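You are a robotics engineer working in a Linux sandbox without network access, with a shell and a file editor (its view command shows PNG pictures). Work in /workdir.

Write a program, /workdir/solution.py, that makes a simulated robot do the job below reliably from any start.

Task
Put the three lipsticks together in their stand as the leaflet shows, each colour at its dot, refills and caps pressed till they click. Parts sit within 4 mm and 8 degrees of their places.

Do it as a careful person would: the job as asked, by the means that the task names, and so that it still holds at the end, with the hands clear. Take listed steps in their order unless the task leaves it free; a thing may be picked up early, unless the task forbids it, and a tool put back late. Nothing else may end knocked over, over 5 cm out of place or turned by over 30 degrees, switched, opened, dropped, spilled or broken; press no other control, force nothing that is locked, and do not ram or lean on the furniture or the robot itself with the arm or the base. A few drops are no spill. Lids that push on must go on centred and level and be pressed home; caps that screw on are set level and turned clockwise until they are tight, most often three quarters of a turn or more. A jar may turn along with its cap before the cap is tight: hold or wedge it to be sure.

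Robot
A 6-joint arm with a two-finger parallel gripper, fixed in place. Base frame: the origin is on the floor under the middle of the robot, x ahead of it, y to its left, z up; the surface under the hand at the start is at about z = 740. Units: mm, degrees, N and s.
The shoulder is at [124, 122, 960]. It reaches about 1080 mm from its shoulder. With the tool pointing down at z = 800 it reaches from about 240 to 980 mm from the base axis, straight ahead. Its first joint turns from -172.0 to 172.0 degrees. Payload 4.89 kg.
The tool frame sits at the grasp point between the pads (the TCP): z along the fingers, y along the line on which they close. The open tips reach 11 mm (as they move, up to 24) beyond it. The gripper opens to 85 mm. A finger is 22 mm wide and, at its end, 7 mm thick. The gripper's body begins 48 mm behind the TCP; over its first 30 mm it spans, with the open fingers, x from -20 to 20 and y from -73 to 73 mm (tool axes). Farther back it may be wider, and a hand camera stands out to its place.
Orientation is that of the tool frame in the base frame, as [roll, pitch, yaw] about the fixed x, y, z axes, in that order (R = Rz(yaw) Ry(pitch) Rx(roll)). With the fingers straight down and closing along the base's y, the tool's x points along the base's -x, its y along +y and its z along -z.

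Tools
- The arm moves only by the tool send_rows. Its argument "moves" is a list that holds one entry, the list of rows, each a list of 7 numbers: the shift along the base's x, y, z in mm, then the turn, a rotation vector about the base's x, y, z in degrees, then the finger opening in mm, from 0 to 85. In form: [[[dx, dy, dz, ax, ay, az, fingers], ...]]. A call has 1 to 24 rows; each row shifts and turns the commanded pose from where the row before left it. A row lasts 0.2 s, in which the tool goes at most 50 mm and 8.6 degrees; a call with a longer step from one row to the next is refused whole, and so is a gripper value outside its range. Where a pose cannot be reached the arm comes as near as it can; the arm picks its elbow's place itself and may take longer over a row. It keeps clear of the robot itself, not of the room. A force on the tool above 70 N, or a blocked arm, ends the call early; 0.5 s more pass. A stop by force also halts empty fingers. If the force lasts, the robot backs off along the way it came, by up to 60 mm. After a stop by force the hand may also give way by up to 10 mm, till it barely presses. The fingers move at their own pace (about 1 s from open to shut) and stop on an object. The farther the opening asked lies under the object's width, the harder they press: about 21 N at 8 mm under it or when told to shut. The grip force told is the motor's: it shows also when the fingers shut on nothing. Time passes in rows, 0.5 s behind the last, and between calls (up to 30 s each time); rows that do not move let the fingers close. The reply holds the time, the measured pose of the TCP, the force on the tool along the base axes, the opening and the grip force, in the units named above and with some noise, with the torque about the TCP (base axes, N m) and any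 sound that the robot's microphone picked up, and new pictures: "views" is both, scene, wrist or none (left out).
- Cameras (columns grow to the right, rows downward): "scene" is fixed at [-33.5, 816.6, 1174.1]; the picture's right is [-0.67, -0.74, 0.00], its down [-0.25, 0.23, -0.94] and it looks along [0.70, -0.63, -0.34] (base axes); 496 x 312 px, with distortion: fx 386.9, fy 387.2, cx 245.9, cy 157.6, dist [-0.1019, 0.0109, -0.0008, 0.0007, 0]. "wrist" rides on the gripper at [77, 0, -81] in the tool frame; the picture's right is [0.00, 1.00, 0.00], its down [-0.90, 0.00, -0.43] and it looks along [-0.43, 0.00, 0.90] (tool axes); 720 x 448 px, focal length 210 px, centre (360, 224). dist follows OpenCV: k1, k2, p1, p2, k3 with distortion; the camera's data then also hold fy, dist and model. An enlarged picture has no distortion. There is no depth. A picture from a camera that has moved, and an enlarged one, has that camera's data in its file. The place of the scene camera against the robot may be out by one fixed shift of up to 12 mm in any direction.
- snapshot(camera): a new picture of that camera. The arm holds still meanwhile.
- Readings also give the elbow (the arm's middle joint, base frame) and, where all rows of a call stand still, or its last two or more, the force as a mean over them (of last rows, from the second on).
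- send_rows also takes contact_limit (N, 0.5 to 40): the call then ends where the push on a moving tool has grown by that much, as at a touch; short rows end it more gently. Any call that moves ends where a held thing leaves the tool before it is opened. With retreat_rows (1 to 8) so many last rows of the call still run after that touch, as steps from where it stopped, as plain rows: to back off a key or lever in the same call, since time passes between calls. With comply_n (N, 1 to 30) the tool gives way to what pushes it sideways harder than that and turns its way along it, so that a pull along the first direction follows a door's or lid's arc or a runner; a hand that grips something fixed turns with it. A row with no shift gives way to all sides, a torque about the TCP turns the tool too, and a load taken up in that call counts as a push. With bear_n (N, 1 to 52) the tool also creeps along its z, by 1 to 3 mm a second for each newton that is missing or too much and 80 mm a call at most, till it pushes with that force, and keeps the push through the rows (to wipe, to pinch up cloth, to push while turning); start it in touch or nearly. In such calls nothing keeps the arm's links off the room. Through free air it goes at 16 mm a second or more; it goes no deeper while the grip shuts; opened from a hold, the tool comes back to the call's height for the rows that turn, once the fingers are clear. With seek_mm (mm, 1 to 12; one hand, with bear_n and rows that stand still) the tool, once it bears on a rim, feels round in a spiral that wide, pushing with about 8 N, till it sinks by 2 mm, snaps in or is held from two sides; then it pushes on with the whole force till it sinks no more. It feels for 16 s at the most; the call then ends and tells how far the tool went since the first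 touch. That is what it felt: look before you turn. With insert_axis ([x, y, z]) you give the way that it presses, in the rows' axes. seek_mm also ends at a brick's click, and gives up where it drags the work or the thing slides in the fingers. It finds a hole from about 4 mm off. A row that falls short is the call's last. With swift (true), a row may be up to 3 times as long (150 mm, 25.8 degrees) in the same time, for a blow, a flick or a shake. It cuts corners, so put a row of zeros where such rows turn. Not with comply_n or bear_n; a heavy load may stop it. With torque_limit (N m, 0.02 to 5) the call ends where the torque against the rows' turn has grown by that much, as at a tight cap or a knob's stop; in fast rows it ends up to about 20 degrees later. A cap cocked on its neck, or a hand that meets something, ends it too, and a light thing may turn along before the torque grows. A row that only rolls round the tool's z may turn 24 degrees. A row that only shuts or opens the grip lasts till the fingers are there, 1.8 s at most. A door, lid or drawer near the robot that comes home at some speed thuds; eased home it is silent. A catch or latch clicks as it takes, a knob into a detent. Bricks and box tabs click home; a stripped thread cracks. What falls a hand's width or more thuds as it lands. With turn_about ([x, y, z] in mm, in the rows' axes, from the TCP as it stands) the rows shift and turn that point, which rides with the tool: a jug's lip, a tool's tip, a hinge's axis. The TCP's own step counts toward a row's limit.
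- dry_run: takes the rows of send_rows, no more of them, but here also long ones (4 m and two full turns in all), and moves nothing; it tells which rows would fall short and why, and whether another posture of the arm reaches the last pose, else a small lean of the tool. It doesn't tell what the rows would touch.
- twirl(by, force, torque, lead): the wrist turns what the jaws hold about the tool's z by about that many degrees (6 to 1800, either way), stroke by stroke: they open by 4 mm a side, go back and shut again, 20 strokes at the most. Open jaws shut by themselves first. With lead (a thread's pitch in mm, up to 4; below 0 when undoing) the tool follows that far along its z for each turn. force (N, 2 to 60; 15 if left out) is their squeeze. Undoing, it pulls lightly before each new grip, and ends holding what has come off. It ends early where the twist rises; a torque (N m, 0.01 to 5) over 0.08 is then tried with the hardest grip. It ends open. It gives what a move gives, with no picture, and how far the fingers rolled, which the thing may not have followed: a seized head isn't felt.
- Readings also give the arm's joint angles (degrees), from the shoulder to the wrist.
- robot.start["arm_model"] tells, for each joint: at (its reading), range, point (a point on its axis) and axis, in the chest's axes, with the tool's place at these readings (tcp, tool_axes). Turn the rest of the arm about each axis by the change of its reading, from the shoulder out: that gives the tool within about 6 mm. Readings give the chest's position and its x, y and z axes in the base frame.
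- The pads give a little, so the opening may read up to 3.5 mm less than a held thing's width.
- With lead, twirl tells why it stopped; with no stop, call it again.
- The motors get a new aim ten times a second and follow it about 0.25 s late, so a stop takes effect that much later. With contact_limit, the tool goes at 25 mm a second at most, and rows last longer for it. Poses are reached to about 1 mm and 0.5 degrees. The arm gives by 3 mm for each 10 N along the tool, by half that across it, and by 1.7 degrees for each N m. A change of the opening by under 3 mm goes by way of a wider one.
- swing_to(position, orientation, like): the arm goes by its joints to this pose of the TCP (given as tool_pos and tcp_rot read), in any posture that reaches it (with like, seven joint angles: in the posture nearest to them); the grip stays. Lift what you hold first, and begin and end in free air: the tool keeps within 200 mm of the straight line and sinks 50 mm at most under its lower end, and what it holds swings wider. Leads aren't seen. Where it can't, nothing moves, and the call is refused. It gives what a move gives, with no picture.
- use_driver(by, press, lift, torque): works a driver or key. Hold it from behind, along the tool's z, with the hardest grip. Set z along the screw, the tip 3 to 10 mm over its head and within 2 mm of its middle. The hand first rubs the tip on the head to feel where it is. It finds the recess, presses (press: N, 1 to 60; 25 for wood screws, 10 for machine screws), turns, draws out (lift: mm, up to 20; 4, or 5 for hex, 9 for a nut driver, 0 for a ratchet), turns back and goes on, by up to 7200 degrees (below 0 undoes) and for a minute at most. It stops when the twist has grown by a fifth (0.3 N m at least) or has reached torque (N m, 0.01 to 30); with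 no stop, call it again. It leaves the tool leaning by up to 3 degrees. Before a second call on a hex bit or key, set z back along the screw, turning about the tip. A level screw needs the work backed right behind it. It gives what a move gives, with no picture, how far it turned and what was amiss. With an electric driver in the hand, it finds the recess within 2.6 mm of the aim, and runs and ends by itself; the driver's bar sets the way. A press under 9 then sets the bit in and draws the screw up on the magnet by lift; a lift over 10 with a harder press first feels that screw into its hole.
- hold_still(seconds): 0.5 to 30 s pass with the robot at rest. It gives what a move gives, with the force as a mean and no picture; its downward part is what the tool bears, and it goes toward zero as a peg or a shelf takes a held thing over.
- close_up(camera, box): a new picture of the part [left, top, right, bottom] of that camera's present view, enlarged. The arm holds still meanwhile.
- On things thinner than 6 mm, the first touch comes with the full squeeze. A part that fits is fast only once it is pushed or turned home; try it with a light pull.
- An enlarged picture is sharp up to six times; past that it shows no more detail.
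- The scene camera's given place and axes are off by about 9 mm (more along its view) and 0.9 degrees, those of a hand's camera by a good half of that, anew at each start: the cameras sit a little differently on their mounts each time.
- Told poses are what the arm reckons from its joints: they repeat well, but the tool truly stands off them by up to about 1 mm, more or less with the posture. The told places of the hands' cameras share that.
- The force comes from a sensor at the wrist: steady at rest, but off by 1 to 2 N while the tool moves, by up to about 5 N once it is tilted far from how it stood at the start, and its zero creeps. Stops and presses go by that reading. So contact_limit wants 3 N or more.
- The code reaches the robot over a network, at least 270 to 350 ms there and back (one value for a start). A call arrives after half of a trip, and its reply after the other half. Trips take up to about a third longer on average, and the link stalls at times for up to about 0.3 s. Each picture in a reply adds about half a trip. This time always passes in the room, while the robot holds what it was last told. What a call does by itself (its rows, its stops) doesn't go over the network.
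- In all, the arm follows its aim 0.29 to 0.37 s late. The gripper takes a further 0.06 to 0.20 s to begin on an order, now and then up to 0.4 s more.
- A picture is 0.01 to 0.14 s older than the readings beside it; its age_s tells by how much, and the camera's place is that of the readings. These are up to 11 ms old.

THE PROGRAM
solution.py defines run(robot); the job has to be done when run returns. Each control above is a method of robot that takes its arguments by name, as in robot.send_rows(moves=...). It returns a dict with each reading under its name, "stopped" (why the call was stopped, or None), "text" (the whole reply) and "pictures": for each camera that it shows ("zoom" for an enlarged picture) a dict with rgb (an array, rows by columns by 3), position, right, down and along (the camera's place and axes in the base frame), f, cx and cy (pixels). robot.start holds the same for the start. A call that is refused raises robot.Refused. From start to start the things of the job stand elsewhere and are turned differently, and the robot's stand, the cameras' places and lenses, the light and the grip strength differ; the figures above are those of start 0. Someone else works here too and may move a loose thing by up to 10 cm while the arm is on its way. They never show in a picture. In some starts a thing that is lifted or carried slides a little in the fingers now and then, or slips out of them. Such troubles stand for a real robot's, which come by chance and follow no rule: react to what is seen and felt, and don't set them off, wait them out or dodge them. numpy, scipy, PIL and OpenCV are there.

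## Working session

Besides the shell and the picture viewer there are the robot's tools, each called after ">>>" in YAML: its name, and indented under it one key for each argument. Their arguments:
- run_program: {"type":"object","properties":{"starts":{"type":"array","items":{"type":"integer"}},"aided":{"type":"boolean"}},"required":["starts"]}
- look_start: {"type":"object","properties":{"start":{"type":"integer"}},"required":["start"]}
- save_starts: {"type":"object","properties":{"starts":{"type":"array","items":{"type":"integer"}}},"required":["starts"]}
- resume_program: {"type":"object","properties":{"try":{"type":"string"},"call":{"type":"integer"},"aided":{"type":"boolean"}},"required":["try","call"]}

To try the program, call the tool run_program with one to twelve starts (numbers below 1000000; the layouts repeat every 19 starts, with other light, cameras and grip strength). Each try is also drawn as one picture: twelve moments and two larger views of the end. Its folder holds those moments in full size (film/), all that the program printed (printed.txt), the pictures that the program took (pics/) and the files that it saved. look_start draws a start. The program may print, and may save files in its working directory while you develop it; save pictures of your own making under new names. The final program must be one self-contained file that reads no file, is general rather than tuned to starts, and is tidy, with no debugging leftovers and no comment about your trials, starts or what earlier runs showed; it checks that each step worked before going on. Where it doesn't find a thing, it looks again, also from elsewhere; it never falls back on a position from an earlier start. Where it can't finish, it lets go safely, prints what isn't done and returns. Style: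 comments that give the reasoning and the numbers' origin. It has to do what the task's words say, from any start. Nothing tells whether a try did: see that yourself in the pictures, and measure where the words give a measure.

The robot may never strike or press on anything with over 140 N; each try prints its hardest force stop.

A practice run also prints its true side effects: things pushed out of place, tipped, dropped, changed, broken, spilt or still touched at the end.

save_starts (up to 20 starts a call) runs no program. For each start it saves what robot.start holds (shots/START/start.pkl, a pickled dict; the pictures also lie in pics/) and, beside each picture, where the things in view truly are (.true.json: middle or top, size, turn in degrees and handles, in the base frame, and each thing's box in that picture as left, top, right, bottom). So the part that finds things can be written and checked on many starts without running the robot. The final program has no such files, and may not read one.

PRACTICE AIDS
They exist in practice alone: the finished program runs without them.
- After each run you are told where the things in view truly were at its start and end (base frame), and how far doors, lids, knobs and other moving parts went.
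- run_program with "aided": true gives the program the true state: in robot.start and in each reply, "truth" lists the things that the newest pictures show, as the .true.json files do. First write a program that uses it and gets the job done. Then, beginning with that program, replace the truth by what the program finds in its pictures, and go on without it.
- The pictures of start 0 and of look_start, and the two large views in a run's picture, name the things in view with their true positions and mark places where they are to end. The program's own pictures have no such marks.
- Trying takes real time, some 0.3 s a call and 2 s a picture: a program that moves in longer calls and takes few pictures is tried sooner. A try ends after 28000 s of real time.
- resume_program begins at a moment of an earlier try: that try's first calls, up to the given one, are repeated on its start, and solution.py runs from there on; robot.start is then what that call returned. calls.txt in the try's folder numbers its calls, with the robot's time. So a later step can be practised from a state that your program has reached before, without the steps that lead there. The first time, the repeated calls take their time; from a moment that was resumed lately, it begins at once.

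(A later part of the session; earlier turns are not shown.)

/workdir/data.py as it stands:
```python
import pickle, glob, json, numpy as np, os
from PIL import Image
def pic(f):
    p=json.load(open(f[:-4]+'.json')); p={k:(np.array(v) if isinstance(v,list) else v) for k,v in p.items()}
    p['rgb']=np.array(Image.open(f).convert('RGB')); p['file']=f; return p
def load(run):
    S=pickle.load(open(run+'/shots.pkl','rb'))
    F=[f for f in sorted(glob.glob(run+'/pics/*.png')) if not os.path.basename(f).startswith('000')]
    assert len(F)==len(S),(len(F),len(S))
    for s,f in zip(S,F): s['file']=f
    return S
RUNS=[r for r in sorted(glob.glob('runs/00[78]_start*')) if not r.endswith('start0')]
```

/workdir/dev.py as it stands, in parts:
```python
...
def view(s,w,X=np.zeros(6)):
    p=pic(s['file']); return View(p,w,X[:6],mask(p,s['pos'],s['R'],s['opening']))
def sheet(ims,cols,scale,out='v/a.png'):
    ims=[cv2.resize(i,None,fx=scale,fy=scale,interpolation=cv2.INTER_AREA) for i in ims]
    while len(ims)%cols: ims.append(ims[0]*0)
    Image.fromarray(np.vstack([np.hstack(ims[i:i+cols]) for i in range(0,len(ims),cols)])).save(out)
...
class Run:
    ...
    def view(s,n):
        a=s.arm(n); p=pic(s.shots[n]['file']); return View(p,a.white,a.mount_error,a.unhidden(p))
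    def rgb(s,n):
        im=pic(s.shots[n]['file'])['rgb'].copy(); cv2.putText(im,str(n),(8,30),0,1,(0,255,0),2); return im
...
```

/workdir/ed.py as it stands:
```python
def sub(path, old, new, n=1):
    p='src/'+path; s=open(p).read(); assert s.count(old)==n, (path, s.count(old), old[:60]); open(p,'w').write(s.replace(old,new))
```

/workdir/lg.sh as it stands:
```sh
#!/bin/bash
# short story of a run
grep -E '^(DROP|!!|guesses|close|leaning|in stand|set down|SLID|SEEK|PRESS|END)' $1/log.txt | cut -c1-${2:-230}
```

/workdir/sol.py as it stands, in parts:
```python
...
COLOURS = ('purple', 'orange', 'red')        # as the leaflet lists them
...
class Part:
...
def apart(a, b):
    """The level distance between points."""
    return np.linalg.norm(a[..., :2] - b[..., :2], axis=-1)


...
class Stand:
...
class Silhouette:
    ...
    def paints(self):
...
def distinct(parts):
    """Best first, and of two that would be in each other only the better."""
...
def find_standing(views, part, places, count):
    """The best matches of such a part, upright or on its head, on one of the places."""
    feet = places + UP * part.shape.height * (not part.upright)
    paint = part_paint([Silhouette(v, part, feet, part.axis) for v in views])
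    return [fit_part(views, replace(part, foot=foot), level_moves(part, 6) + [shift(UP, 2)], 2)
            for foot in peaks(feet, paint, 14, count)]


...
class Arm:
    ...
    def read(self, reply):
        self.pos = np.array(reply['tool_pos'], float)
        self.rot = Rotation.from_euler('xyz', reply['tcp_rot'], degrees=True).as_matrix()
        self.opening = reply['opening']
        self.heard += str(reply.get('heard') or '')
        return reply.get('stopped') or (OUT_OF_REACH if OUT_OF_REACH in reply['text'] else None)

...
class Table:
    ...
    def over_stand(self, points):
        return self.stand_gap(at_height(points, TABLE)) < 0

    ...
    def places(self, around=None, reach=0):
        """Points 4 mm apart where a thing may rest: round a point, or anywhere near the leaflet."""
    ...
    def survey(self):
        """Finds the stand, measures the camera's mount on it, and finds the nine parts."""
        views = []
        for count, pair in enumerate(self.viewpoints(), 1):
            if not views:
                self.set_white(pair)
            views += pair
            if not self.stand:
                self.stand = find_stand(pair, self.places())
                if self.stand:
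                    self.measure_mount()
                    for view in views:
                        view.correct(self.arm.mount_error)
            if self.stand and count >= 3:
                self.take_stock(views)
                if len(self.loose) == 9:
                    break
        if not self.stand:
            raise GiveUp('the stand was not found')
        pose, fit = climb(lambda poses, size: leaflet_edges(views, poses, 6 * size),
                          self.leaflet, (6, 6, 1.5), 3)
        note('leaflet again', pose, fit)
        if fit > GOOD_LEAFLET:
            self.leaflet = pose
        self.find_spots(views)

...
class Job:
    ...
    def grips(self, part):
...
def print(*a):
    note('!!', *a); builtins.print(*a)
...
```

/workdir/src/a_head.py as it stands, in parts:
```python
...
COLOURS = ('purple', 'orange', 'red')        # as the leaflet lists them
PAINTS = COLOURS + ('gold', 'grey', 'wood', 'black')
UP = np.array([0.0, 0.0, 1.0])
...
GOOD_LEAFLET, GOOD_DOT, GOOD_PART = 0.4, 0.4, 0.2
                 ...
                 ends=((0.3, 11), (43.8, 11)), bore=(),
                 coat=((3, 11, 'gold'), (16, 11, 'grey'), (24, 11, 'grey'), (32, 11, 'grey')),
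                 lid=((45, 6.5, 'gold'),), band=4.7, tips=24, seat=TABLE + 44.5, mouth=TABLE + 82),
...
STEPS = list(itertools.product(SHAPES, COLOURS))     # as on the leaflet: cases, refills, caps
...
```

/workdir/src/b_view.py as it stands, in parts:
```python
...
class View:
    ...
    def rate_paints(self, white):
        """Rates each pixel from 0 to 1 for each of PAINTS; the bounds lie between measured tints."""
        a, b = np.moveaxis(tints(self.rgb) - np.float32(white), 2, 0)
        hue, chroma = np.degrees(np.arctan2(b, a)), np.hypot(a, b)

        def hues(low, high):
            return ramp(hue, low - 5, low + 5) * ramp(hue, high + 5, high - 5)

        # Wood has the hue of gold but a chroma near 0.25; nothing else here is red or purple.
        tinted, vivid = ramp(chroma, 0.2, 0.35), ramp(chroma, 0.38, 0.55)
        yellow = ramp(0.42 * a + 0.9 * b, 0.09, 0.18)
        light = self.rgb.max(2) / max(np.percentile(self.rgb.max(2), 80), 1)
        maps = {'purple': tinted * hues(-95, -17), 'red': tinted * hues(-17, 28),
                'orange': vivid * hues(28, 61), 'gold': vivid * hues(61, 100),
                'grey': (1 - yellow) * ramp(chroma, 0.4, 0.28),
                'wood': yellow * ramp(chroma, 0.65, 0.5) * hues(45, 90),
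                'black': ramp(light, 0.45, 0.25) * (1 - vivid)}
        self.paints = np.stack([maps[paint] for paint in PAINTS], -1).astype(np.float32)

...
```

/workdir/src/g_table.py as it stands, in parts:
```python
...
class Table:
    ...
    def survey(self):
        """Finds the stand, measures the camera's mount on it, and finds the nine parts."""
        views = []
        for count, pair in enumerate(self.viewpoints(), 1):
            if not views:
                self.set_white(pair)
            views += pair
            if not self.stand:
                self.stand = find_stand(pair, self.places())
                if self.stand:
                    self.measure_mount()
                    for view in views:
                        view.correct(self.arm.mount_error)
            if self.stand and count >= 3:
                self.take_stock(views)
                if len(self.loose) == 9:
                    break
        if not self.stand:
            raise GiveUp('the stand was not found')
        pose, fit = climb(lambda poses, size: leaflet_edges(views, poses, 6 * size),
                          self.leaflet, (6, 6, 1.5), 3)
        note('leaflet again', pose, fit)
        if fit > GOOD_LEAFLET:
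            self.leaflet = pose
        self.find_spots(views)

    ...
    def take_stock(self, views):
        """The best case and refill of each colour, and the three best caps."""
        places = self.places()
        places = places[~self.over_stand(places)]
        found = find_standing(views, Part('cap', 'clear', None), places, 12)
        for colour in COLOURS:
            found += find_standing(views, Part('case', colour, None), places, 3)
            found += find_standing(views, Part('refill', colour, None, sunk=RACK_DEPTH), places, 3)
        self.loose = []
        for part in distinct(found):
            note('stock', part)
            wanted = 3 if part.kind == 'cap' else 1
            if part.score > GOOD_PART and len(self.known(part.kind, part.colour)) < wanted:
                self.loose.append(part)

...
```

>>> run_program:
  starts: [43,64,75,68,50,72,59,66]
  aided: true

```text
start 43: the program ran to its end; ended at 320 s after 204 calls; force stops 0; side effects: none; picture: runs/022_start43/film.png
truly, at the start (base frame, mm): lipstick stand middle [667.0, 345.0, 752.0], turned -104.0 degrees; red lipstick case middle [551.0, 382.0, 758.0], turned -52.0 degrees; orange lipstick case middle [758.0, 391.0, 758.0], turned -53.0 degrees; purple lipstick case middle [779.0, 76.0, 758.0], turned 150.0 degrees; red refill middle [703.0, 560.0, 777.0], turned 91.0 degrees; clear cap middle [531.0, 615.0, 762.0], turned -158.0 degrees; orange refill middle [704.0, 500.0, 777.0], turned 91.0 degrees; clear cap middle [650.0, 482.0, 766.0], turned 88.0 degrees; purple refill middle [702.0, 620.0, 777.0], turned 91.0 degrees; clear cap middle [640.0, 60.0, 766.0], turned 82.0 degrees
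truly, at the end (base frame, mm): lipstick stand middle [667.0, 345.0, 752.0], turned -104.0 degrees; red lipstick case middle [684.0, 397.0, 766.0], turned -57.0 degrees; orange lipstick case middle [671.0, 343.0, 766.0], turned -52.0 degrees; purple lipstick case middle [658.0, 290.0, 766.0], turned 170.0 degrees; red refill middle [684.0, 397.0, 789.0], turned 83.0 degrees; clear cap middle [684.0, 397.0, 807.0], turned -178.0 degrees; orange refill middle [671.0, 343.0, 789.0], turned 83.0 degrees; clear cap middle [671.0, 343.0, 807.0], turned 62.0 degrees; purple refill middle [658.0, 290.0, 789.0], turned 73.0 degrees; clear cap middle [658.0, 290.0, 807.0], turned 102.0 degrees; lipstick leaflet middle [896.0, 371.0, 873.0], turned -92.0 degrees; refill tray middle [663.0, 559.0, 751.0], turned -89.0 degrees; lipstick case tray middle [604.0, 60.0, 745.0], turned -83.0 degrees

start 64: the program ran to its end; ended at 336 s after 206 calls; force stops 0; side effects: none; picture: runs/022_start64/film.png
truly, at the start (base frame, mm): lipstick stand middle [499.0, -340.0, 752.0], turned 170.0 degrees; red lipstick case middle [637.0, -268.0, 758.0], turned -36.0 degrees; orange lipstick case middle [650.0, -386.0, 758.0], turned -167.0 degrees; purple lipstick case middle [714.0, -356.0, 758.0], turned -64.0 degrees; red refill middle [677.0, -73.0, 777.0], turned 95.0 degrees; clear cap middle [633.0, -58.0, 766.0], turned 180.0 degrees; orange refill middle [682.0, -133.0, 777.0], turned 95.0 degrees; clear cap middle [459.0, -88.0, 762.0], turned 157.0 degrees; purple refill middle [672.0, -13.0, 777.0], turned 95.0 degrees; clear cap middle [665.0, -526.0, 766.0], turned -34.0 degrees; refill tray middle [637.0, -76.0, 751.0], turned -85.0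 degrees
truly, at the end (base frame, mm): lipstick stand middle [499.0, -340.0, 752.0], turned 170.0 degrees; red lipstick case middle [552.0, -353.0, 766.0], turned -48.0 degrees; orange lipstick case middle [499.0, -344.0, 766.0], turned -171.0 degrees; purple lipstick case middle [444.0, -335.0, 766.0], turned -76.0 degrees; red refill middle [552.0, -353.0, 789.0], turned 66.0 degrees; clear cap middle [499.0, -344.0, 807.0], turned 148.0 degrees; orange refill middle [499.0, -344.0, 789.0], turned 99.0 degrees; clear cap middle [552.0, -354.0, 807.0], turned 133.0 degrees; purple refill middle [444.0, -335.0, 789.0], turned 99.0 degrees; clear cap middle [444.0, -335.0, 807.0], turned -34.0 degrees; lipstick case tray middle [577.0, -573.0, 745.0], turned -112.0 degrees; lipstick leaflet middle [850.0, -284.0, 873.0], turned -90.0 degrees; refill tray middle [637.0, -76.0, 751.0], turned -85.0 degrees

start 75: the program ran to its end; ended at 498 s after 274 calls; force stops 0; side effects: none; picture: runs/022_start75/film.png
truly, at the start (base frame, mm): lipstick stand middle [576.0, 155.0, 752.0], turned -7.0 degrees; red lipstick case middle [671.0, -178.0, 758.0], turned 67.0 degrees; orange lipstick case middle [582.0, 68.0, 758.0], turned 73.0 degrees; purple lipstick case middle [475.0, -91.0, 758.0], turned 143.0 degrees; red refill middle [648.0, 426.0, 777.0], turned 85.0 degrees; clear cap middle [458.0, 380.0, 762.0], turned -42.0 degrees; orange refill middle [642.0, 366.0, 777.0], turned 85.0 degrees; clear cap middle [476.0, 304.0, 762.0], turned -100.0 degrees; purple refill middle [653.0, 485.0, 777.0], turned 85.0 degrees; clear cap middle [665.0, 80.0, 762.0], turned -86.0 degrees
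truly, at the end (base frame, mm): lipstick stand middle [576.0, 155.0, 752.0], turned -7.0 degrees; red lipstick case middle [522.0, 166.0, 766.0], turned 103.0 degrees; orange lipstick case middle [577.0, 160.0, 766.0], turned 21.0 degrees; purple lipstick case middle [632.0, 154.0, 766.0], turned 172.0 degrees; red refill middle [522.0, 166.0, 789.0], turned 69.0 degrees; clear cap middle [577.0, 160.0, 807.0], turned -68.0 degrees; orange refill middle [577.0, 160.0, 789.0], turned 55.0 degrees; clear cap middle [522.0, 166.0, 807.0], turned -117.0 degrees; purple refill middle [632.0, 154.0, 789.0], turned 60.0 degrees; clear cap middle [632.0, 154.0, 807.0], turned -4.0 degrees; lipstick case tray middle [595.0, -48.0, 745.0], turned -90.0 degrees; refill tray middle [608.0, 430.0, 751.0], turned -95.0 degrees; lipstick leaflet middle [845.0, 263.0, 873.0], turned -84.0 degrees
The case for the orange lipstick: it is not where it was.

start 68: the program ran to its end; ended at 350 s after 210 calls; force stops 0; side effects: none; picture: runs/022_start68/film.png
truly, at the start (base frame, mm): lipstick stand middle [560.0, 326.0, 752.0], turned -175.0 degrees; red lipstick case middle [653.0, 22.0, 762.0], turned 71.0 degrees; orange lipstick case middle [580.0, 427.0, 758.0], turned 41.0 degrees; purple lipstick case middle [547.0, 164.0, 762.0], turned -108.0 degrees; red refill middle [640.0, 566.0, 777.0], turned 92.0 degrees; clear cap middle [477.0, 513.0, 762.0], turned 139.0 degrees; orange refill middle [643.0, 506.0, 777.0], turned 92.0 degrees; clear cap middle [604.0, 516.0, 766.0], turned -47.0 degrees; purple refill middle [638.0, 626.0, 777.0], turned 92.0 degrees; clear cap middle [715.0, 338.0, 762.0], turned -8.0 degrees
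truly, at the end (base frame, mm): lipstick stand middle [560.0, 326.0, 752.0], turned -175.0 degrees; red lipstick case middle [616.0, 326.0, 766.0], turned 98.0 degrees; orange lipstick case middle [561.0, 321.0, 766.0], turned 35.0 degrees; purple lipstick case middle [506.0, 317.0, 766.0], turned -91.0 degrees; red refill middle [616.0, 326.0, 789.0], turned 78.0 degrees; clear cap middle [561.0, 321.0, 807.0], turned 121.0 degrees; orange refill middle [561.0, 321.0, 789.0], turned 163.0 degrees; clear cap middle [506.0, 317.0, 807.0], turned -68.0 degrees; purple refill middle [506.0, 317.0, 789.0], turned 80.0 degrees; clear cap middle [616.0, 326.0, 807.0], turned -5.0 degrees; lipstick leaflet middle [852.0, 360.0, 873.0], turned -90.0 degrees; refill tray middle [600.0, 564.0, 751.0], turned -88.0 degrees; lipstick case tray middle [584.0, 83.0, 745.0], turned -90.0 degrees

start 50: the program ran to its end; ended at 315 s after 192 calls; force stops 0; side effects: none; picture: runs/022_start50/film.png
truly, at the start (base frame, mm): lipstick stand middle [583.0, 288.0, 752.0], turned 120.0 degrees; red lipstick case middle [553.0, -93.0, 758.0], turned -157.0 degrees; orange lipstick case middle [616.0, 144.0, 762.0], turned -175.0 degrees; purple lipstick case middle [506.0, 135.0, 758.0], turned -75.0 degrees; red refill middle [703.0, 528.0, 777.0], turned 87.0 degrees; clear cap middle [494.0, 454.0, 762.0], turned -148.0 degrees; orange refill middle [700.0, 468.0, 777.0], turned 87.0 degrees; clear cap middle [543.0, 511.0, 762.0], turned -23.0 degrees; purple refill middle [706.0, 588.0, 777.0], turned 87.0 degrees; clear cap middle [726.0, -25.0, 766.0], turned -143.0 degrees; lipstick case tray middle [659.0, 58.0, 745.0], turned -92.0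 degrees
truly, at the end (base frame, mm): lipstick stand middle [583.0, 288.0, 752.0], turned 120.0 degrees; red lipstick case middle [606.0, 238.0, 766.0], turned -153.0 degrees; orange lipstick case middle [579.0, 286.0, 766.0], turned 154.0 degrees; purple lipstick case middle [552.0, 334.0, 766.0], turned -57.0 degrees; red refill middle [606.0, 238.0, 789.0], turned 26.0 degrees; clear cap middle [579.0, 286.0, 807.0], turned 150.0 degrees; orange refill middle [579.0, 286.0, 789.0], turned 11.0 degrees; clear cap middle [606.0, 238.0, 807.0], turned -76.0 degrees; purple refill middle [552.0, 334.0, 789.0], turned 109.0 degrees; clear cap middle [552.0, 334.0, 807.0], turned -107.0 degrees; lipstick case tray middle [659.0, 58.0, 745.0], turned -92.0 degrees; lipstick leaflet middle [899.0, 354.0, 873.0], turned -82.0 degrees; refill tray middle [663.0, 530.0, 751.0], turned -93.0 degrees

start 72: the program ran to its end; ended at 332 s after 208 calls; force stops 0; side effects: none; picture: runs/022_start72/film.png
truly, at the start (base frame, mm): lipstick stand middle [587.0, 180.0, 752.0], turned 79.0 degrees; red lipstick case middle [625.0, -29.0, 762.0], turned -103.0 degrees; orange lipstick case middle [734.0, -156.0, 758.0], turned 68.0 degrees; purple lipstick case middle [498.0, -204.0, 758.0], turned 138.0 degrees; red refill middle [638.0, 441.0, 777.0], turned 83.0 degrees; clear cap middle [537.0, 502.0, 766.0], turned -172.0 degrees; orange refill middle [631.0, 381.0, 777.0], turned 83.0 degrees; clear cap middle [526.0, 412.0, 766.0], turned -158.0 degrees; purple refill middle [646.0, 500.0, 777.0], turned 83.0 degrees; clear cap middle [672.0, 95.0, 762.0], turned 18.0 degrees; lipstick case tray middle [555.0, -41.0, 745.0],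 turned -95.0 degrees
truly, at the end (base frame, mm): lipstick stand middle [587.0, 180.0, 752.0], turned 79.0 degrees; red lipstick case middle [572.0, 127.0, 766.0], turned -73.0 degrees; orange lipstick case middle [582.0, 181.0, 766.0], turned 115.0 degrees; purple lipstick case middle [593.0, 235.0, 766.0], turned -179.0 degrees; red refill middle [572.0, 127.0, 789.0], turned 90.0 degrees; clear cap middle [582.0, 181.0, 807.0], turned 176.0 degrees; orange refill middle [582.0, 181.0, 789.0], turned 83.0 degrees; clear cap middle [593.0, 235.0, 807.0], turned -176.0 degrees; purple refill middle [593.0, 235.0, 789.0], turned 67.0 degrees; clear cap middle [572.0, 127.0, 807.0], turned 38.0 degrees; lipstick case tray middle [555.0, -41.0, 745.0], turned -95.0 degrees; lipstick leaflet middle [828.0, 210.0, 873.0], turned -94.0 degrees; refill tray middle [598.0, 446.0, 751.0], turned -97.0 degrees

start 59: the program ran to its end; ended at 322 s after 196 calls; force stops 0; side effects: none; picture: runs/022_start59/film.png
truly, at the start (base frame, mm): lipstick stand middle [388.0, 640.0, 752.0], turned -42.0 degrees; red lipstick case middle [554.0, 777.0, 758.0], turned 134.0 degrees; orange lipstick case middle [397.0, 495.0, 758.0], turned 40.0 degrees; purple lipstick case middle [533.0, 514.0, 758.0], turned 127.0 degrees; red refill middle [110.0, 675.0, 777.0], turned -176.0 degrees; clear cap middle [167.0, 507.0, 762.0], turned 123.0 degrees; orange refill middle [170.0, 680.0, 777.0], turned -176.0 degrees; clear cap middle [255.0, 565.0, 762.0], turned 68.0 degrees; purple refill middle [50.0, 671.0, 777.0], turned -176.0 degrees; clear cap middle [737.0, 745.0, 762.0], turned -177.0 degrees
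truly, at the end (base frame, mm): lipstick stand middle [388.0, 640.0, 752.0], turned -42.0 degrees; red lipstick case middle [350.0, 680.0, 766.0], turned 171.0 degrees; orange lipstick case middle [391.0, 644.0, 766.0], turned 76.0 degrees; purple lipstick case middle [432.0, 607.0, 766.0], turned 137.0 degrees; red refill middle [350.0, 680.0, 789.0], turned -164.0 degrees; clear cap middle [350.0, 680.0, 807.0], turned 142.0 degrees; orange refill middle [391.0, 644.0, 789.0], turned -119.0 degrees; clear cap middle [391.0, 644.0, 807.0], turned 90.0 degrees; purple refill middle [432.0, 607.0, 789.0], turned -133.0 degrees; clear cap middle [432.0, 607.0, 807.0], turned -166.0 degrees; lipstick leaflet middle [259.0, 869.0, 873.0], turned 6.0 degrees; refill tray middle [113.0, 636.0, 751.0], turned 4.0 degrees; lipstick case tray middle [598.0, 642.0, 745.0], turned 1.0 degrees

start 66: the program ran to its end; ended at 318 s after 198 calls; force stops 0; side effects: none; picture: runs/022_start66/film.png
truly, at the start (base frame, mm): lipstick stand middle [586.0, 218.0, 752.0], turned 83.0 degrees; red lipstick case middle [654.0, -130.0, 758.0], turned -177.0 degrees; orange lipstick case middle [490.0, 216.0, 758.0], turned -117.0 degrees; purple lipstick case middle [611.0, 51.0, 762.0], turned 67.0 degrees; red refill middle [635.0, 469.0, 777.0], turned 89.0 degrees; clear cap middle [587.0, 494.0, 766.0], turned -164.0 degrees; orange refill middle [634.0, 409.0, 777.0], turned 89.0 degrees; clear cap middle [537.0, 351.0, 762.0], turned 142.0 degrees; purple refill middle [636.0, 529.0, 777.0], turned 89.0 degrees; clear cap middle [664.0, 178.0, 762.0], turned -144.0 degrees
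truly, at the end (base frame, mm): lipstick stand middle [586.0, 218.0, 752.0], turned 83.0 degrees; red lipstick case middle [575.0, 165.0, 766.0], turned -131.0 degrees; orange lipstick case middle [582.0, 219.0, 766.0], turned -106.0 degrees; purple lipstick case middle [589.0, 273.0, 766.0], turned 91.0 degrees; red refill middle [575.0, 165.0, 789.0], turned 113.0 degrees; clear cap middle [589.0, 273.0, 807.0], turned -179.0 degrees; orange refill middle [582.0, 219.0, 789.0], turned 76.0 degrees; clear cap middle [575.0, 165.0, 807.0], turned 108.0 degrees; purple refill middle [589.0, 273.0, 789.0], turned 74.0 degrees; clear cap middle [582.0, 219.0, 807.0], turned -123.0 degrees; lipstick case tray middle [605.0, 5.0, 745.0], turned -91.0 degrees; lipstick leaflet middle [833.0, 231.0, 873.0], turned -83.0 degrees; refill tray middle [595.0, 470.0, 751.0], turned -91.0 degrees
```

```bash
cd /workdir; grep -h '^leaflet' runs/022_start*/log.txt | paste -sd' ' | sed 's/leaflet again/\n again/g' | cut -c1-200; ./lg.sh runs/022_start75 260; grep -n -B8 -A12 '!!' runs/022_start75/log.txt | cut -c1-150
```

```text
leaflet [648.   234.   -13.65] 0.30 leaflet [816.5  385.5   -2.38] 0.65 
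 again [803.   372.    -2.38] 0.70 leaflet [818.   348.5    9.94] 0.71 
 again [807.5  336.5    8.44] 0.74 leaflet [268.5  775.    96.79] 0.79 
 again [270.   776.5   96.04] 0.71 leaflet [ 763.   -296.     -0.58] 0.84 
 again [ 757.   -285.5    -0.21] 0.77 leaflet [744.5  210.5    6.99] 0.66 
 again [741.5  213.5    7.36] 0.74 leaflet [497.  151.5   2.7] 0.22 leaflet [757.5  362.5    1.23] 0.87 
 again [757.5 358.    0.1] 0.69 leaflet [735.5  217.5   -4.56] 0.66 
 again [734.   219.    -3.81] 0.76 leaflet [751.5  253.     6.79] 0.63 
 again [751.5  253.     6.42] 0.69
!! The case for the orange lipstick: it is not where it was.
guesses <orange case [553.73  90.73 739.25]  s=0.36>
close <orange case [553.98  90.04 739.81]  s=0.50>
guesses
guesses <clear cap [458.32 379.11 741.5 ]  s=0.22> <clear cap [475.57 302.45 739.  ]  s=0.17>
close <clear cap [458.07 379.17 740.19]  s=0.40>
guesses <clear cap [657.49 152.27 755.  ] [-0.11 -0.99  0.  ] s=0.13> <clear cap [587.51 162.13 778.62] [0.97 0.24 0.  ] s=0.11>
close <clear cap [656.53 152.75 758.31] [-0.12 -0.99  0.  ] s=0.12>
leaning <clear cap [655.49 153.81 763.09] [-0.06 -0.97 -0.22] s=0.18>
close <clear cap [588.72 155.14 781.19] [0.92 0.4  0.  ] s=0.04>
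leaning <clear cap [577.85 181.69 777.31] [ 0.64 -0.12 -0.76] s=0.13>
guesses <clear cap [475.07 303.32 740.38]  s=0.19> <clear cap [827.11  13.54 744.38] [0.16 0.99 0.  ] s=0.11>
close <clear cap [475.82 303.01 739.75]  s=0.41>
END seated 9 clock 498.10 cpu 97.39
172-seated < case [631.81 153.08 748.  ]  s=0.57> [0.11 0.07 0.  ]
173-choose 12 0.00 0
174-  #60 send 140.70 [581.9, 67.7, 899.5] F [0.0, 0.1, -0.3] o 40.40    
175-  #61 clos
176-see <orange case [581.95  67.55 740.  ]  s=0.53> [0.23 0.08 0.  ]
177-  #62 send 143.10 [582.2, 67.4, 809.5] F [0.5, -0.8, 0.7] o 40.40    
178-  #63 clos
179-see <orange case [586.83  62.9  740.  ]  s=0.02> [ 4.88 -4.65  0.  ]
180:!! The case for the orange lipstick: it is not where it was.
181-  #64 send 144.90 [582.3, 67.3, 809.7] F [0.2, -0.4, 0.0] o 40.40    
182-  #65 send 146.60 [582.1, 67.1, 899.7] F [0.9, -0.1, -0.6] o 40.40    
183-  #66 send 149.00 [620.5, 37.0, 1049.9] F [0.2, -0.1, -0.2] o 85.20    
184-  #67 clos
185-  #68 send 153.10 [612.5, 106.4, 1050.0] F [0.9, -0.7, 0.2] o 85.20    
186-  #69 clos
187-  #70 send 155.90 [551.5, 63.7, 1049.4] F [0.4, 0.0, -0.4] o 85.20    
188-  #71 clos
189-guesses <orange case [553.73  90.73 739.25]  s=0.36>
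190-choose 12 -50.00 0
191-  #72 send 162.30 [554.2, 91.3, 900.3] F [0.7, 0.2, 0.1] o 40.00    
192-  #73 clos
```

```bash
cd /workdir; grep -E '^stock.*cap|^mount' runs/022_start75/log.txt | cut -c1-100 | awk '{print}' | head -42 | tail -26; for d in runs/022_start*; do echo -n "$d "; awk '/^stock/{a[n++]=$0} /leaflet again/{exit} /#/{n=0} END{for(i=0;i<n;i++) if(a[i]~/cap/ && k++<5) {sub(/.*s=/,"",a[i]); printf a[i]" "}}' $d/log.txt; awk '/^stock/{a[n++]=$0} END{print n}' $d/log.txt; done; python3 -c "
from dev import *
r=Run('runs/022_start75'); print(r.d['white']); N=list(r.shots)
ims=[]
for n in N[3:5]+N[11:15]:
    ims+=[r.rgb(n)]
for n in N[3:5]+N[13:14]:
    v=r.view(n); ims+=[np.uint8(255*np.dstack([v.paints[...,3],v.paints[...,4],v.paints[...,5]]))]
sheet(ims,3,0.75)
"
```

```text
stock <clear cap [312.02 807.67 737.12]  s=0.01>
stock <clear cap [677.31 496.28 742.88]  s=0.01>
stock <clear cap [715.91 769.65 735.5 ]  s=-0.00>
stock <clear cap [664.3   79.48 740.38]  s=0.29>
stock <clear cap [458.42 379.77 740.88]  s=0.17>
stock <clear cap [475.22 303.14 742.  ]  s=0.16>
stock <clear cap [831.87  49.86 741.25]  s=0.03>
stock <clear cap [875.31  19.42 741.12]  s=0.03>
stock <clear cap [233.16 834.28 744.62]  s=0.02>
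stock <clear cap [857.86  51.28 737.5 ]  s=0.02>
stock <clear cap [356.88 836.53 743.38]  s=0.02>
stock <clear cap [677.31 496.28 742.88]  s=0.01>
stock <clear cap [715.91 769.65 735.5 ]  s=-0.00>
stock <clear cap [664.4  79.5 740. ]  s=0.26>
stock <clear cap [458.42 380.02 740.38]  s=0.17>
stock <clear cap [475.45 303.47 740.75]  s=0.16>
stock <clear cap [831.87  49.86 741.25]  s=0.03>
stock <clear cap [875.31  19.42 741.12]  s=0.03>
stock <clear cap [233.16 834.28 744.62]  s=0.02>
stock <clear cap [857.86  51.28 737.5 ]  s=0.02>
stock <clear cap [356.88 836.53 743.38]  s=0.02>
stock <clear cap [715.91 769.65 735.5 ]  s=-0.00>
stock <clear cap [664.41  79.47 739.88]  s=0.25>
stock <clear cap [458.42 380.02 740.38]  s=0.17>
stock <clear cap [475.45 303.47 740.75]  s=0.16>
stock <clear cap [645.28 423.64 733.5 ]  s=0.03>
runs/022_start43 0.43> 0.24> 0.23> 0.02> 0.01> 14
runs/022_start50 0.53> 0.42> 0.38> 0.07> 0.06> 17
runs/022_start59 0.41> 0.40> 0.38> 0.08> 0.05> 16
runs/022_start64 0.57> 0.51> 0.42> 0.06> 0.06> 14
runs/022_start66 0.44> 0.38> 0.22> 0.07> 0.06> 18
runs/022_start68 0.37> 0.34> 0.31> 0.04> 0.03> 15
runs/022_start72 0.51> 0.49> 0.42> 0.10> 0.08> 17
runs/022_start75 0.25> 0.17> 0.16> 0.03> 0.03> 94
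[ 0.06 -0.02]
```

View /workdir/v/a.png

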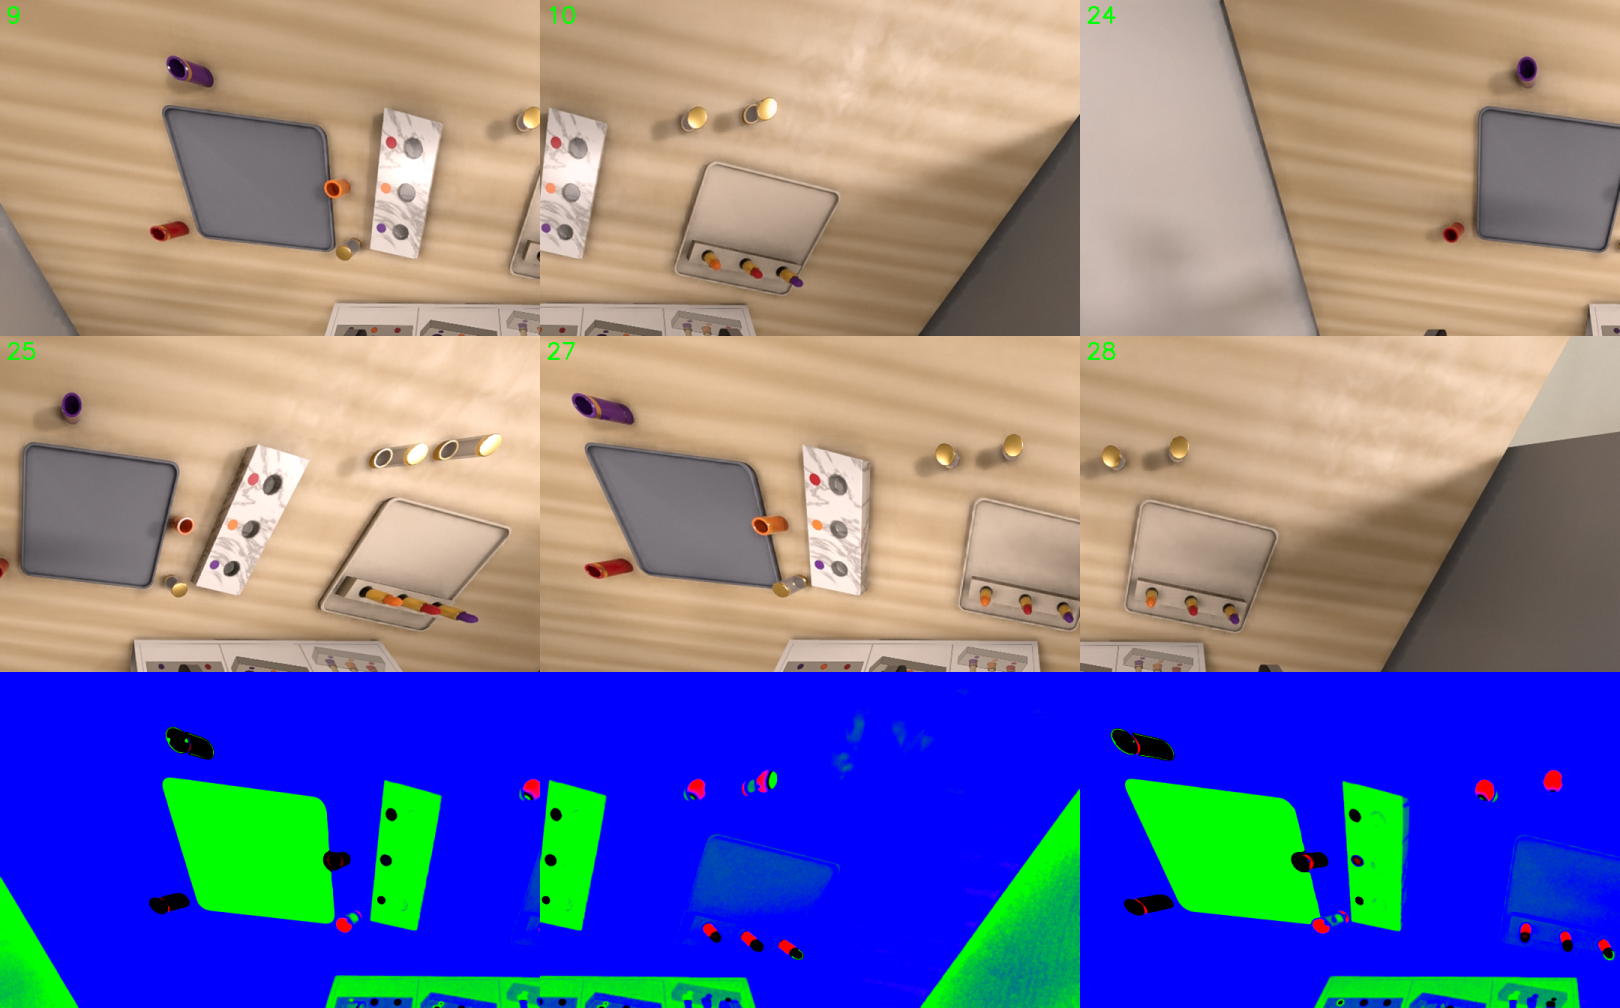

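```bash
cd /workdir; cat > t4.py <<'E'
from dev import *
import sol, sys
def survey(path):
    r=Run(path); L=open(path+'/log.txt').read().split('\n'); ns=[]; prev=None
    for l in L:
        if l.startswith('stock'): break
        if l.startswith('  #') and 'clos' in l:
            n=int(l.split()[0][1:])
            if n-1==prev: ns+=[prev,n]
            prev=n
    T={}
    for n in ns:
        for t in r.shots[n]['truth'] or []:
            if t['name']=='clear cap' or t['name'].endswith(('case','refill')): T[tuple(t['centre'][:2])]=t['name']
    t=Table(None); t.leaflet=r.d['leaflet']; t.stand=Stand(r.d['stand'],COLOURS)
    return [r.view(n) for n in ns[:6]],T,t
if __name__=='__main__':
  res={}
  for path in sorted(glob.glob('runs/0[12]*_start*')):
    if path<'runs/016' or path in('runs/021_start43','runs/021_start46'): continue
    V,T,t=survey(path); P=t.places(); P=P[~t.over_stand(P)]
    base=[v.paints.copy() for v in V]; line=path[-2:]
    for k in (0,.25,.5,1):
        for v,b in zip(V,base): v.paints=b.copy(); v.paints[...,4]=np.minimum(b[...,4]+k*b[...,5],1)
        F=distinct(find_standing(V,Part('cap','clear',None),P,12))
        near=lambda f:min(T,key=lambda c:apart(np.array(c),f.foot))
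        tr=[f.score for f in F if T[near(f)]=='clear cap' and apart(np.array(near(f)),f.foot)<4]
        fa=[f.score for f in F if not(T[near(f)]=='clear cap' and apart(np.array(near(f)),f.foot)<4)]
        res.setdefault(k,[]).append((min(tr) if len(tr)==3 else 0,max(fa+[0])))
  for k,a in res.items():
    a=np.array(a); print(k,'true min',np.sort(a[:,0])[:8],'false max',np.sort(a[:,1])[::-1][:8])
E
timeout 570 python3 -u t4.py
```

```text
Traceback (most recent call last):
  File "/workdir/t4.py", line 21, in <module>
    V,T,t=survey(path); P=t.places(); P=P[~t.over_stand(P)]
          ~~~~~~^^^^^^
  File "/workdir/t4.py", line 4, in survey
    r=Run(path); L=open(path+'/log.txt').read().split('\n'); ns=[]; prev=None
  File "/workdir/dev.py", line 26, in __init__
    s.path=path; s.d=pickle.load(open(path+'/shots.pkl','rb'))
                                 ~~~~^^^^^^^^^^^^^^^^^^^^^^^^
FileNotFoundError: [Errno 2] No such file or directory: 'runs/017_start22/shots.pkl'
```

```bash
cd /workdir; sed -i "s#if path<'runs/016' or #if path<'runs/016' or not os.path.exists(path+'/shots.pkl') or #" t4.py; timeout 570 python3 -u t4.py
```

```text
0 true min [0.14 0.15 0.22 0.22 0.23 0.3  0.31 0.31] false max [0.11 0.1  0.1  0.1  0.1  0.1  0.09 0.09]
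0.25 true min [0.23 0.24 0.24 0.26 0.28 0.31 0.31 0.32] false max [0.12 0.12 0.12 0.12 0.11 0.11 0.11 0.11]
0.5 true min [0.25 0.26 0.26 0.29 0.3  0.31 0.32 0.32] false max [0.13 0.13 0.13 0.13 0.13 0.13 0.12 0.12]
1 true min [0.27 0.29 0.3  0.31 0.32 0.32 0.33 0.33] false max [0.18 0.15 0.15 0.15 0.14 0.14 0.14 0.13]
```

```bash
cd /workdir; python3 - <<'E'
from ed import sub
sub('a_head.py',"PAINTS = COLOURS + ('gold', 'grey', 'wood', 'black')","PAINTS = COLOURS + ('gold', 'grey', 'wood', 'black', 'clear')")
sub('a_head.py',"(16, 11, 'grey'), (24, 11, 'grey'), (32, 11, 'grey'))","(16, 11, 'own'), (24, 11, 'own'), (32, 11, 'own'))")
sub('b_view.py',"""        self.paints = np.stack""","""        maps['clear'] = maps['grey'] + maps['wood'] / 2      # a cap greys the wood behind it
        self.paints = np.stack""")
sub('g_table.py',"""                if len(self.loose) == 9:
""","""                if sum(part.score > GOOD_PART for part in self.loose) == len(STEPS):
""")
sub('g_table.py',"if part.score > GOOD_PART and len(self.known","if part.score > GOOD_PART / 2 and len(self.known")
sub('g_table.py','''"""The best case and refill of each colour, and the three best caps."""''','''"""The best case and refill of each colour, and the three best caps.

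        A doubtful match is kept too: the hand stays clear of it, and looks before it grips.
        """''')
E
./build.sh 0.4
```

```text
(no output)
```

>>> run_program:
  starts: [44,45,47]
  aided: true

```text
start 44: the program ran to its end; ended at 964 s after 536 calls; force stops 0; side effects: none; picture: runs/023_start44/film.png
truly, at the start (base frame, mm): lipstick stand middle [469.0, 520.0, 752.0], turned -103.0 degrees; red lipstick case middle [857.0, 593.0, 758.0], turned -155.0 degrees; orange lipstick case middle [327.0, 528.0, 758.0], turned -37.0 degrees; purple lipstick case middle [755.0, 621.0, 762.0], turned -5.0 degrees; red refill middle [143.0, 637.0, 777.0], turned 178.0 degrees; clear cap middle [108.0, 591.0, 766.0], turned -111.0 degrees; orange refill middle [203.0, 634.0, 777.0], turned 178.0 degrees; clear cap middle [275.0, 487.0, 762.0], turned -109.0 degrees; purple refill middle [83.0, 639.0, 777.0], turned 178.0 degrees; clear cap middle [591.0, 720.0, 762.0], turned 95.0 degrees
truly, at the end (base frame, mm): lipstick stand middle [469.0, 520.0, 752.0], turned -103.0 degrees; red lipstick case middle [486.0, 573.0, 766.0], turned -139.0 degrees; orange lipstick case middle [473.0, 519.0, 766.0], turned -74.0 degrees; purple lipstick case middle [460.0, 465.0, 766.0], turned 6.0 degrees; red refill middle [486.0, 573.0, 789.0], turned 148.0 degrees; clear cap middle [486.0, 573.0, 807.0], turned 91.0 degrees; orange refill middle [473.0, 519.0, 789.0], turned -106.0 degrees; clear cap middle [460.0, 465.0, 807.0], turned -48.0 degrees; purple refill middle [460.0, 465.0, 789.0], turned 94.0 degrees; clear cap middle [473.0, 519.0, 807.0], turned 89.0 degrees; lipstick case tray middle [670.0, 582.0, 745.0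], turned -1.0 degrees; lipstick leaflet middle [334.0, 826.0, 873.0], turned -4.0 degrees; refill tray middle [142.0, 597.0, 751.0], turned -2.0 degrees
The case for the purple lipstick: the arm was stopped: the held thing left the tool.
The case for the orange lipstick: the arm was stopped: stopped in row 5: the held thing left the tool; the commanded pose is now the measured one.
The case for the orange lipstick: it is the other way round.
The case for the orange lipstick: the arm was stopped: the held thing left the tool.
The case for the orange lipstick: it is not where it was.
The refill for the orange lipstick: the arm was stopped: the held thing left the tool.
The refill for the orange lipstick: it is not where it was.
The cap for the purple lipstick: the arm was stopped: the held thing left the tool.
The cap for the orange lipstick: the arm was stopped: the held thing left the tool.
The cap for the red lipstick: the arm was stopped: the held thing left the tool.

start 45: the program ran to its end; ended at 777 s after 434 calls; force stops 0; side effects: none; picture: runs/023_start45/film.png
truly, at the start (base frame, mm): lipstick stand middle [499.0, -340.0, 752.0], turned 170.0 degrees; red lipstick case middle [638.0, -268.0, 758.0], turned -36.0 degrees; orange lipstick case middle [650.0, -386.0, 758.0], turned -167.0 degrees; purple lipstick case middle [714.0, -355.0, 758.0], turned -64.0 degrees; red refill middle [677.0, -73.0, 777.0], turned 95.0 degrees; clear cap middle [633.0, -57.0, 766.0], turned 180.0 degrees; orange refill middle [682.0, -133.0, 777.0], turned 95.0 degrees; clear cap middle [459.0, -88.0, 762.0], turned 157.0 degrees; purple refill middle [672.0, -13.0, 777.0], turned 95.0 degrees; clear cap middle [665.0, -526.0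, 766.0], turned -34.0 degrees; lipstick case tray middle [577.0, -573.0, 745.0], turned -112.0 degrees
truly, at the end (base frame, mm): lipstick stand middle [499.0, -340.0, 752.0], turned 170.0 degrees; red lipstick case middle [552.0, -354.0, 766.0], turned -47.0 degrees; orange lipstick case middle [498.0, -344.0, 766.0], turned -140.0 degrees; purple lipstick case middle [444.0, -335.0, 766.0], turned -48.0 degrees; red refill middle [552.0, -354.0, 789.0], turned 120.0 degrees; clear cap middle [552.0, -354.0, 807.0], turned 150.0 degrees; orange refill middle [498.0, -344.0, 789.0], turned -68.0 degrees; clear cap middle [498.0, -344.0, 807.0], turned 131.0 degrees; purple refill middle [444.0, -335.0, 789.0], turned 127.0 degrees; clear cap middle [444.0, -335.0, 807.0], turned -34.0 degrees; lipstick case tray middle [577.0, -573.0, 745.0], turned -112.0 degrees; lipstick leaflet middle [860.0, -287.0, 873.0], turned -93.0 degrees; refill tray middle [637.0, -76.0, 751.0], turned -85.0 degrees
The case for the purple lipstick: the arm was stopped: the held thing left the tool.
The case for the orange lipstick: the arm was stopped: the held thing left the tool.
The refill for the purple lipstick: the arm was stopped: the held thing left the tool.
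The refill for the orange lipstick: the arm was stopped: the held thing left the tool.
The refill for the orange lipstick: the fingers met something on their way down.
The refill for the orange lipstick: the fingers met something on their way down.
The refill for the orange lipstick: the fingers met something on their way down.
The refill for the orange lipstick: it is not where it was.
The refill for the red lipstick: the arm was stopped: the held thing left the tool.

start 47: the program ran to its end; ended at 292 s after 148 calls; force stops 0; side effects: none; picture: runs/023_start47/film.png
truly, at the start (base frame, mm): lipstick stand middle [586.0, 219.0, 752.0], turned 83.0 degrees; red lipstick case middle [654.0, -130.0, 758.0], turned -177.0 degrees; orange lipstick case middle [490.0, 216.0, 758.0], turned -117.0 degrees; purple lipstick case middle [611.0, 52.0, 762.0], turned 67.0 degrees; red refill middle [635.0, 470.0, 777.0], turned 89.0 degrees; clear cap middle [587.0, 494.0, 766.0], turned -164.0 degrees; orange refill middle [634.0, 410.0, 777.0], turned 89.0 degrees; clear cap middle [537.0, 351.0, 762.0], turned 142.0 degrees; purple refill middle [636.0, 530.0, 777.0], turned 89.0 degrees; clear cap middle [663.0, 178.0, 762.0], turned -144.0 degrees; lipstick case tray middle [605.0, 5.0, 745.0], turned -91.0 degrees; lipstick leaflet middle [832.0, 231.0, 873.0], turned -83.0 degrees; refill tray middle [595.0, 470.0, 751.0], turned -91.0 degrees
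truly, at the end (base frame, mm): lipstick stand middle [586.0, 219.0, 752.0], turned 83.0 degrees; red lipstick case middle [574.0, 164.0, 766.0], turned -132.0 degrees; orange lipstick case middle [582.0, 219.0, 766.0], turned -107.0 degrees; purple lipstick case middle [588.0, 274.0, 766.0], turned 90.0 degrees; red refill middle [635.0, 470.0, 777.0], turned 89.0 degrees; clear cap middle [585.0, 494.0, 767.0], turned -164.0 degrees; orange refill middle [634.0, 410.0, 777.0], turned 89.0 degrees; clear cap middle [537.0, 351.0, 762.0], turned 142.0 degrees; purple refill middle [603.0, 492.0, 790.0], turned 88.0 degrees; clear cap middle [663.0, 178.0, 762.0], turned -144.0 degrees; refill tray middle [595.0, 470.0, 751.0], turned -91.0 degrees; lipstick leaflet middle [832.0, 231.0, 873.0], turned -83.0 degrees
The refill for the purple lipstick: the arm was stopped: the held thing left the tool.
Not finished, as the purple refill was not found.  Not in the stand: refill (purple), refill (orange), refill (red), cap (purple), cap (orange), cap (red).
```

```bash
cd /workdir; ./lg.sh runs/023_start47 200; python3 -c "
from dev import *
r=Run('runs/023_start47')
L=open(r.path+'/log.txt').read().split('\n'); i=max(k for k,l in enumerate(L) if l.startswith('DROP'))
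ns=[int(l.split()[0][1:]) for l in L[i:] if l.startswith('  #') and 'clos' in l]
sheet([r.rgb(n) for n in ns[:4]],2,0.8)
"
```

```text
DROP ('refill', 'purple') phase 2 [609.6, 384.4, 899.9] None None
!! The refill for the purple lipstick: the arm was stopped: the held thing left the tool.
guesses <purple refill [635.02 483.11 756.35] [-0.83  0.56  0.  ] s=0.13>
close <purple refill [633.57 482.59 756.66] [-0.82  0.57  0.  ] s=0.07>
leaning <purple refill [619.89 497.16 743.3 ] [-0.53  0.06  0.85] s=0.22>
guesses
guesses <purple refill [632.15 480.24 757.98] [-0.69  0.72  0.  ] s=0.11>
close <purple refill [628.71 482.44 758.6 ] [-0.84  0.54  0.  ] s=0.03>
leaning <purple refill [617.42 494.99 747.05] [-0.6   0.07  0.8 ] s=0.22>
guesses <purple refill [623.99 484.8  751.6 ] [0.05 1.   0.  ] s=0.21> <purple refill [647.85 508.1  753.1 ] [-0.36  0.93  0.  ] s=0.12>
close <purple refill [628.69 555.74 755.73] [-0.01 -1.    0.  ] s=0.02>
leaning <purple refill [636.7  500.94 755.49] [-0.94  0.13 -0.32] s=0.07>
close <purple refill [645.67 509.55 755.35] [-0.4   0.92  0.  ] s=0.01>
leaning <purple refill [629.69 528.41 785.22] [ 0.26  0.03 -0.97] s=0.04>
!! Not finished, as the purple refill was not found.  Not in the stand: refill (purple), refill (orange), refill (red), cap (purple), cap (orange), cap (red).
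END seated 3 clock 292.30 cpu 54.32
```

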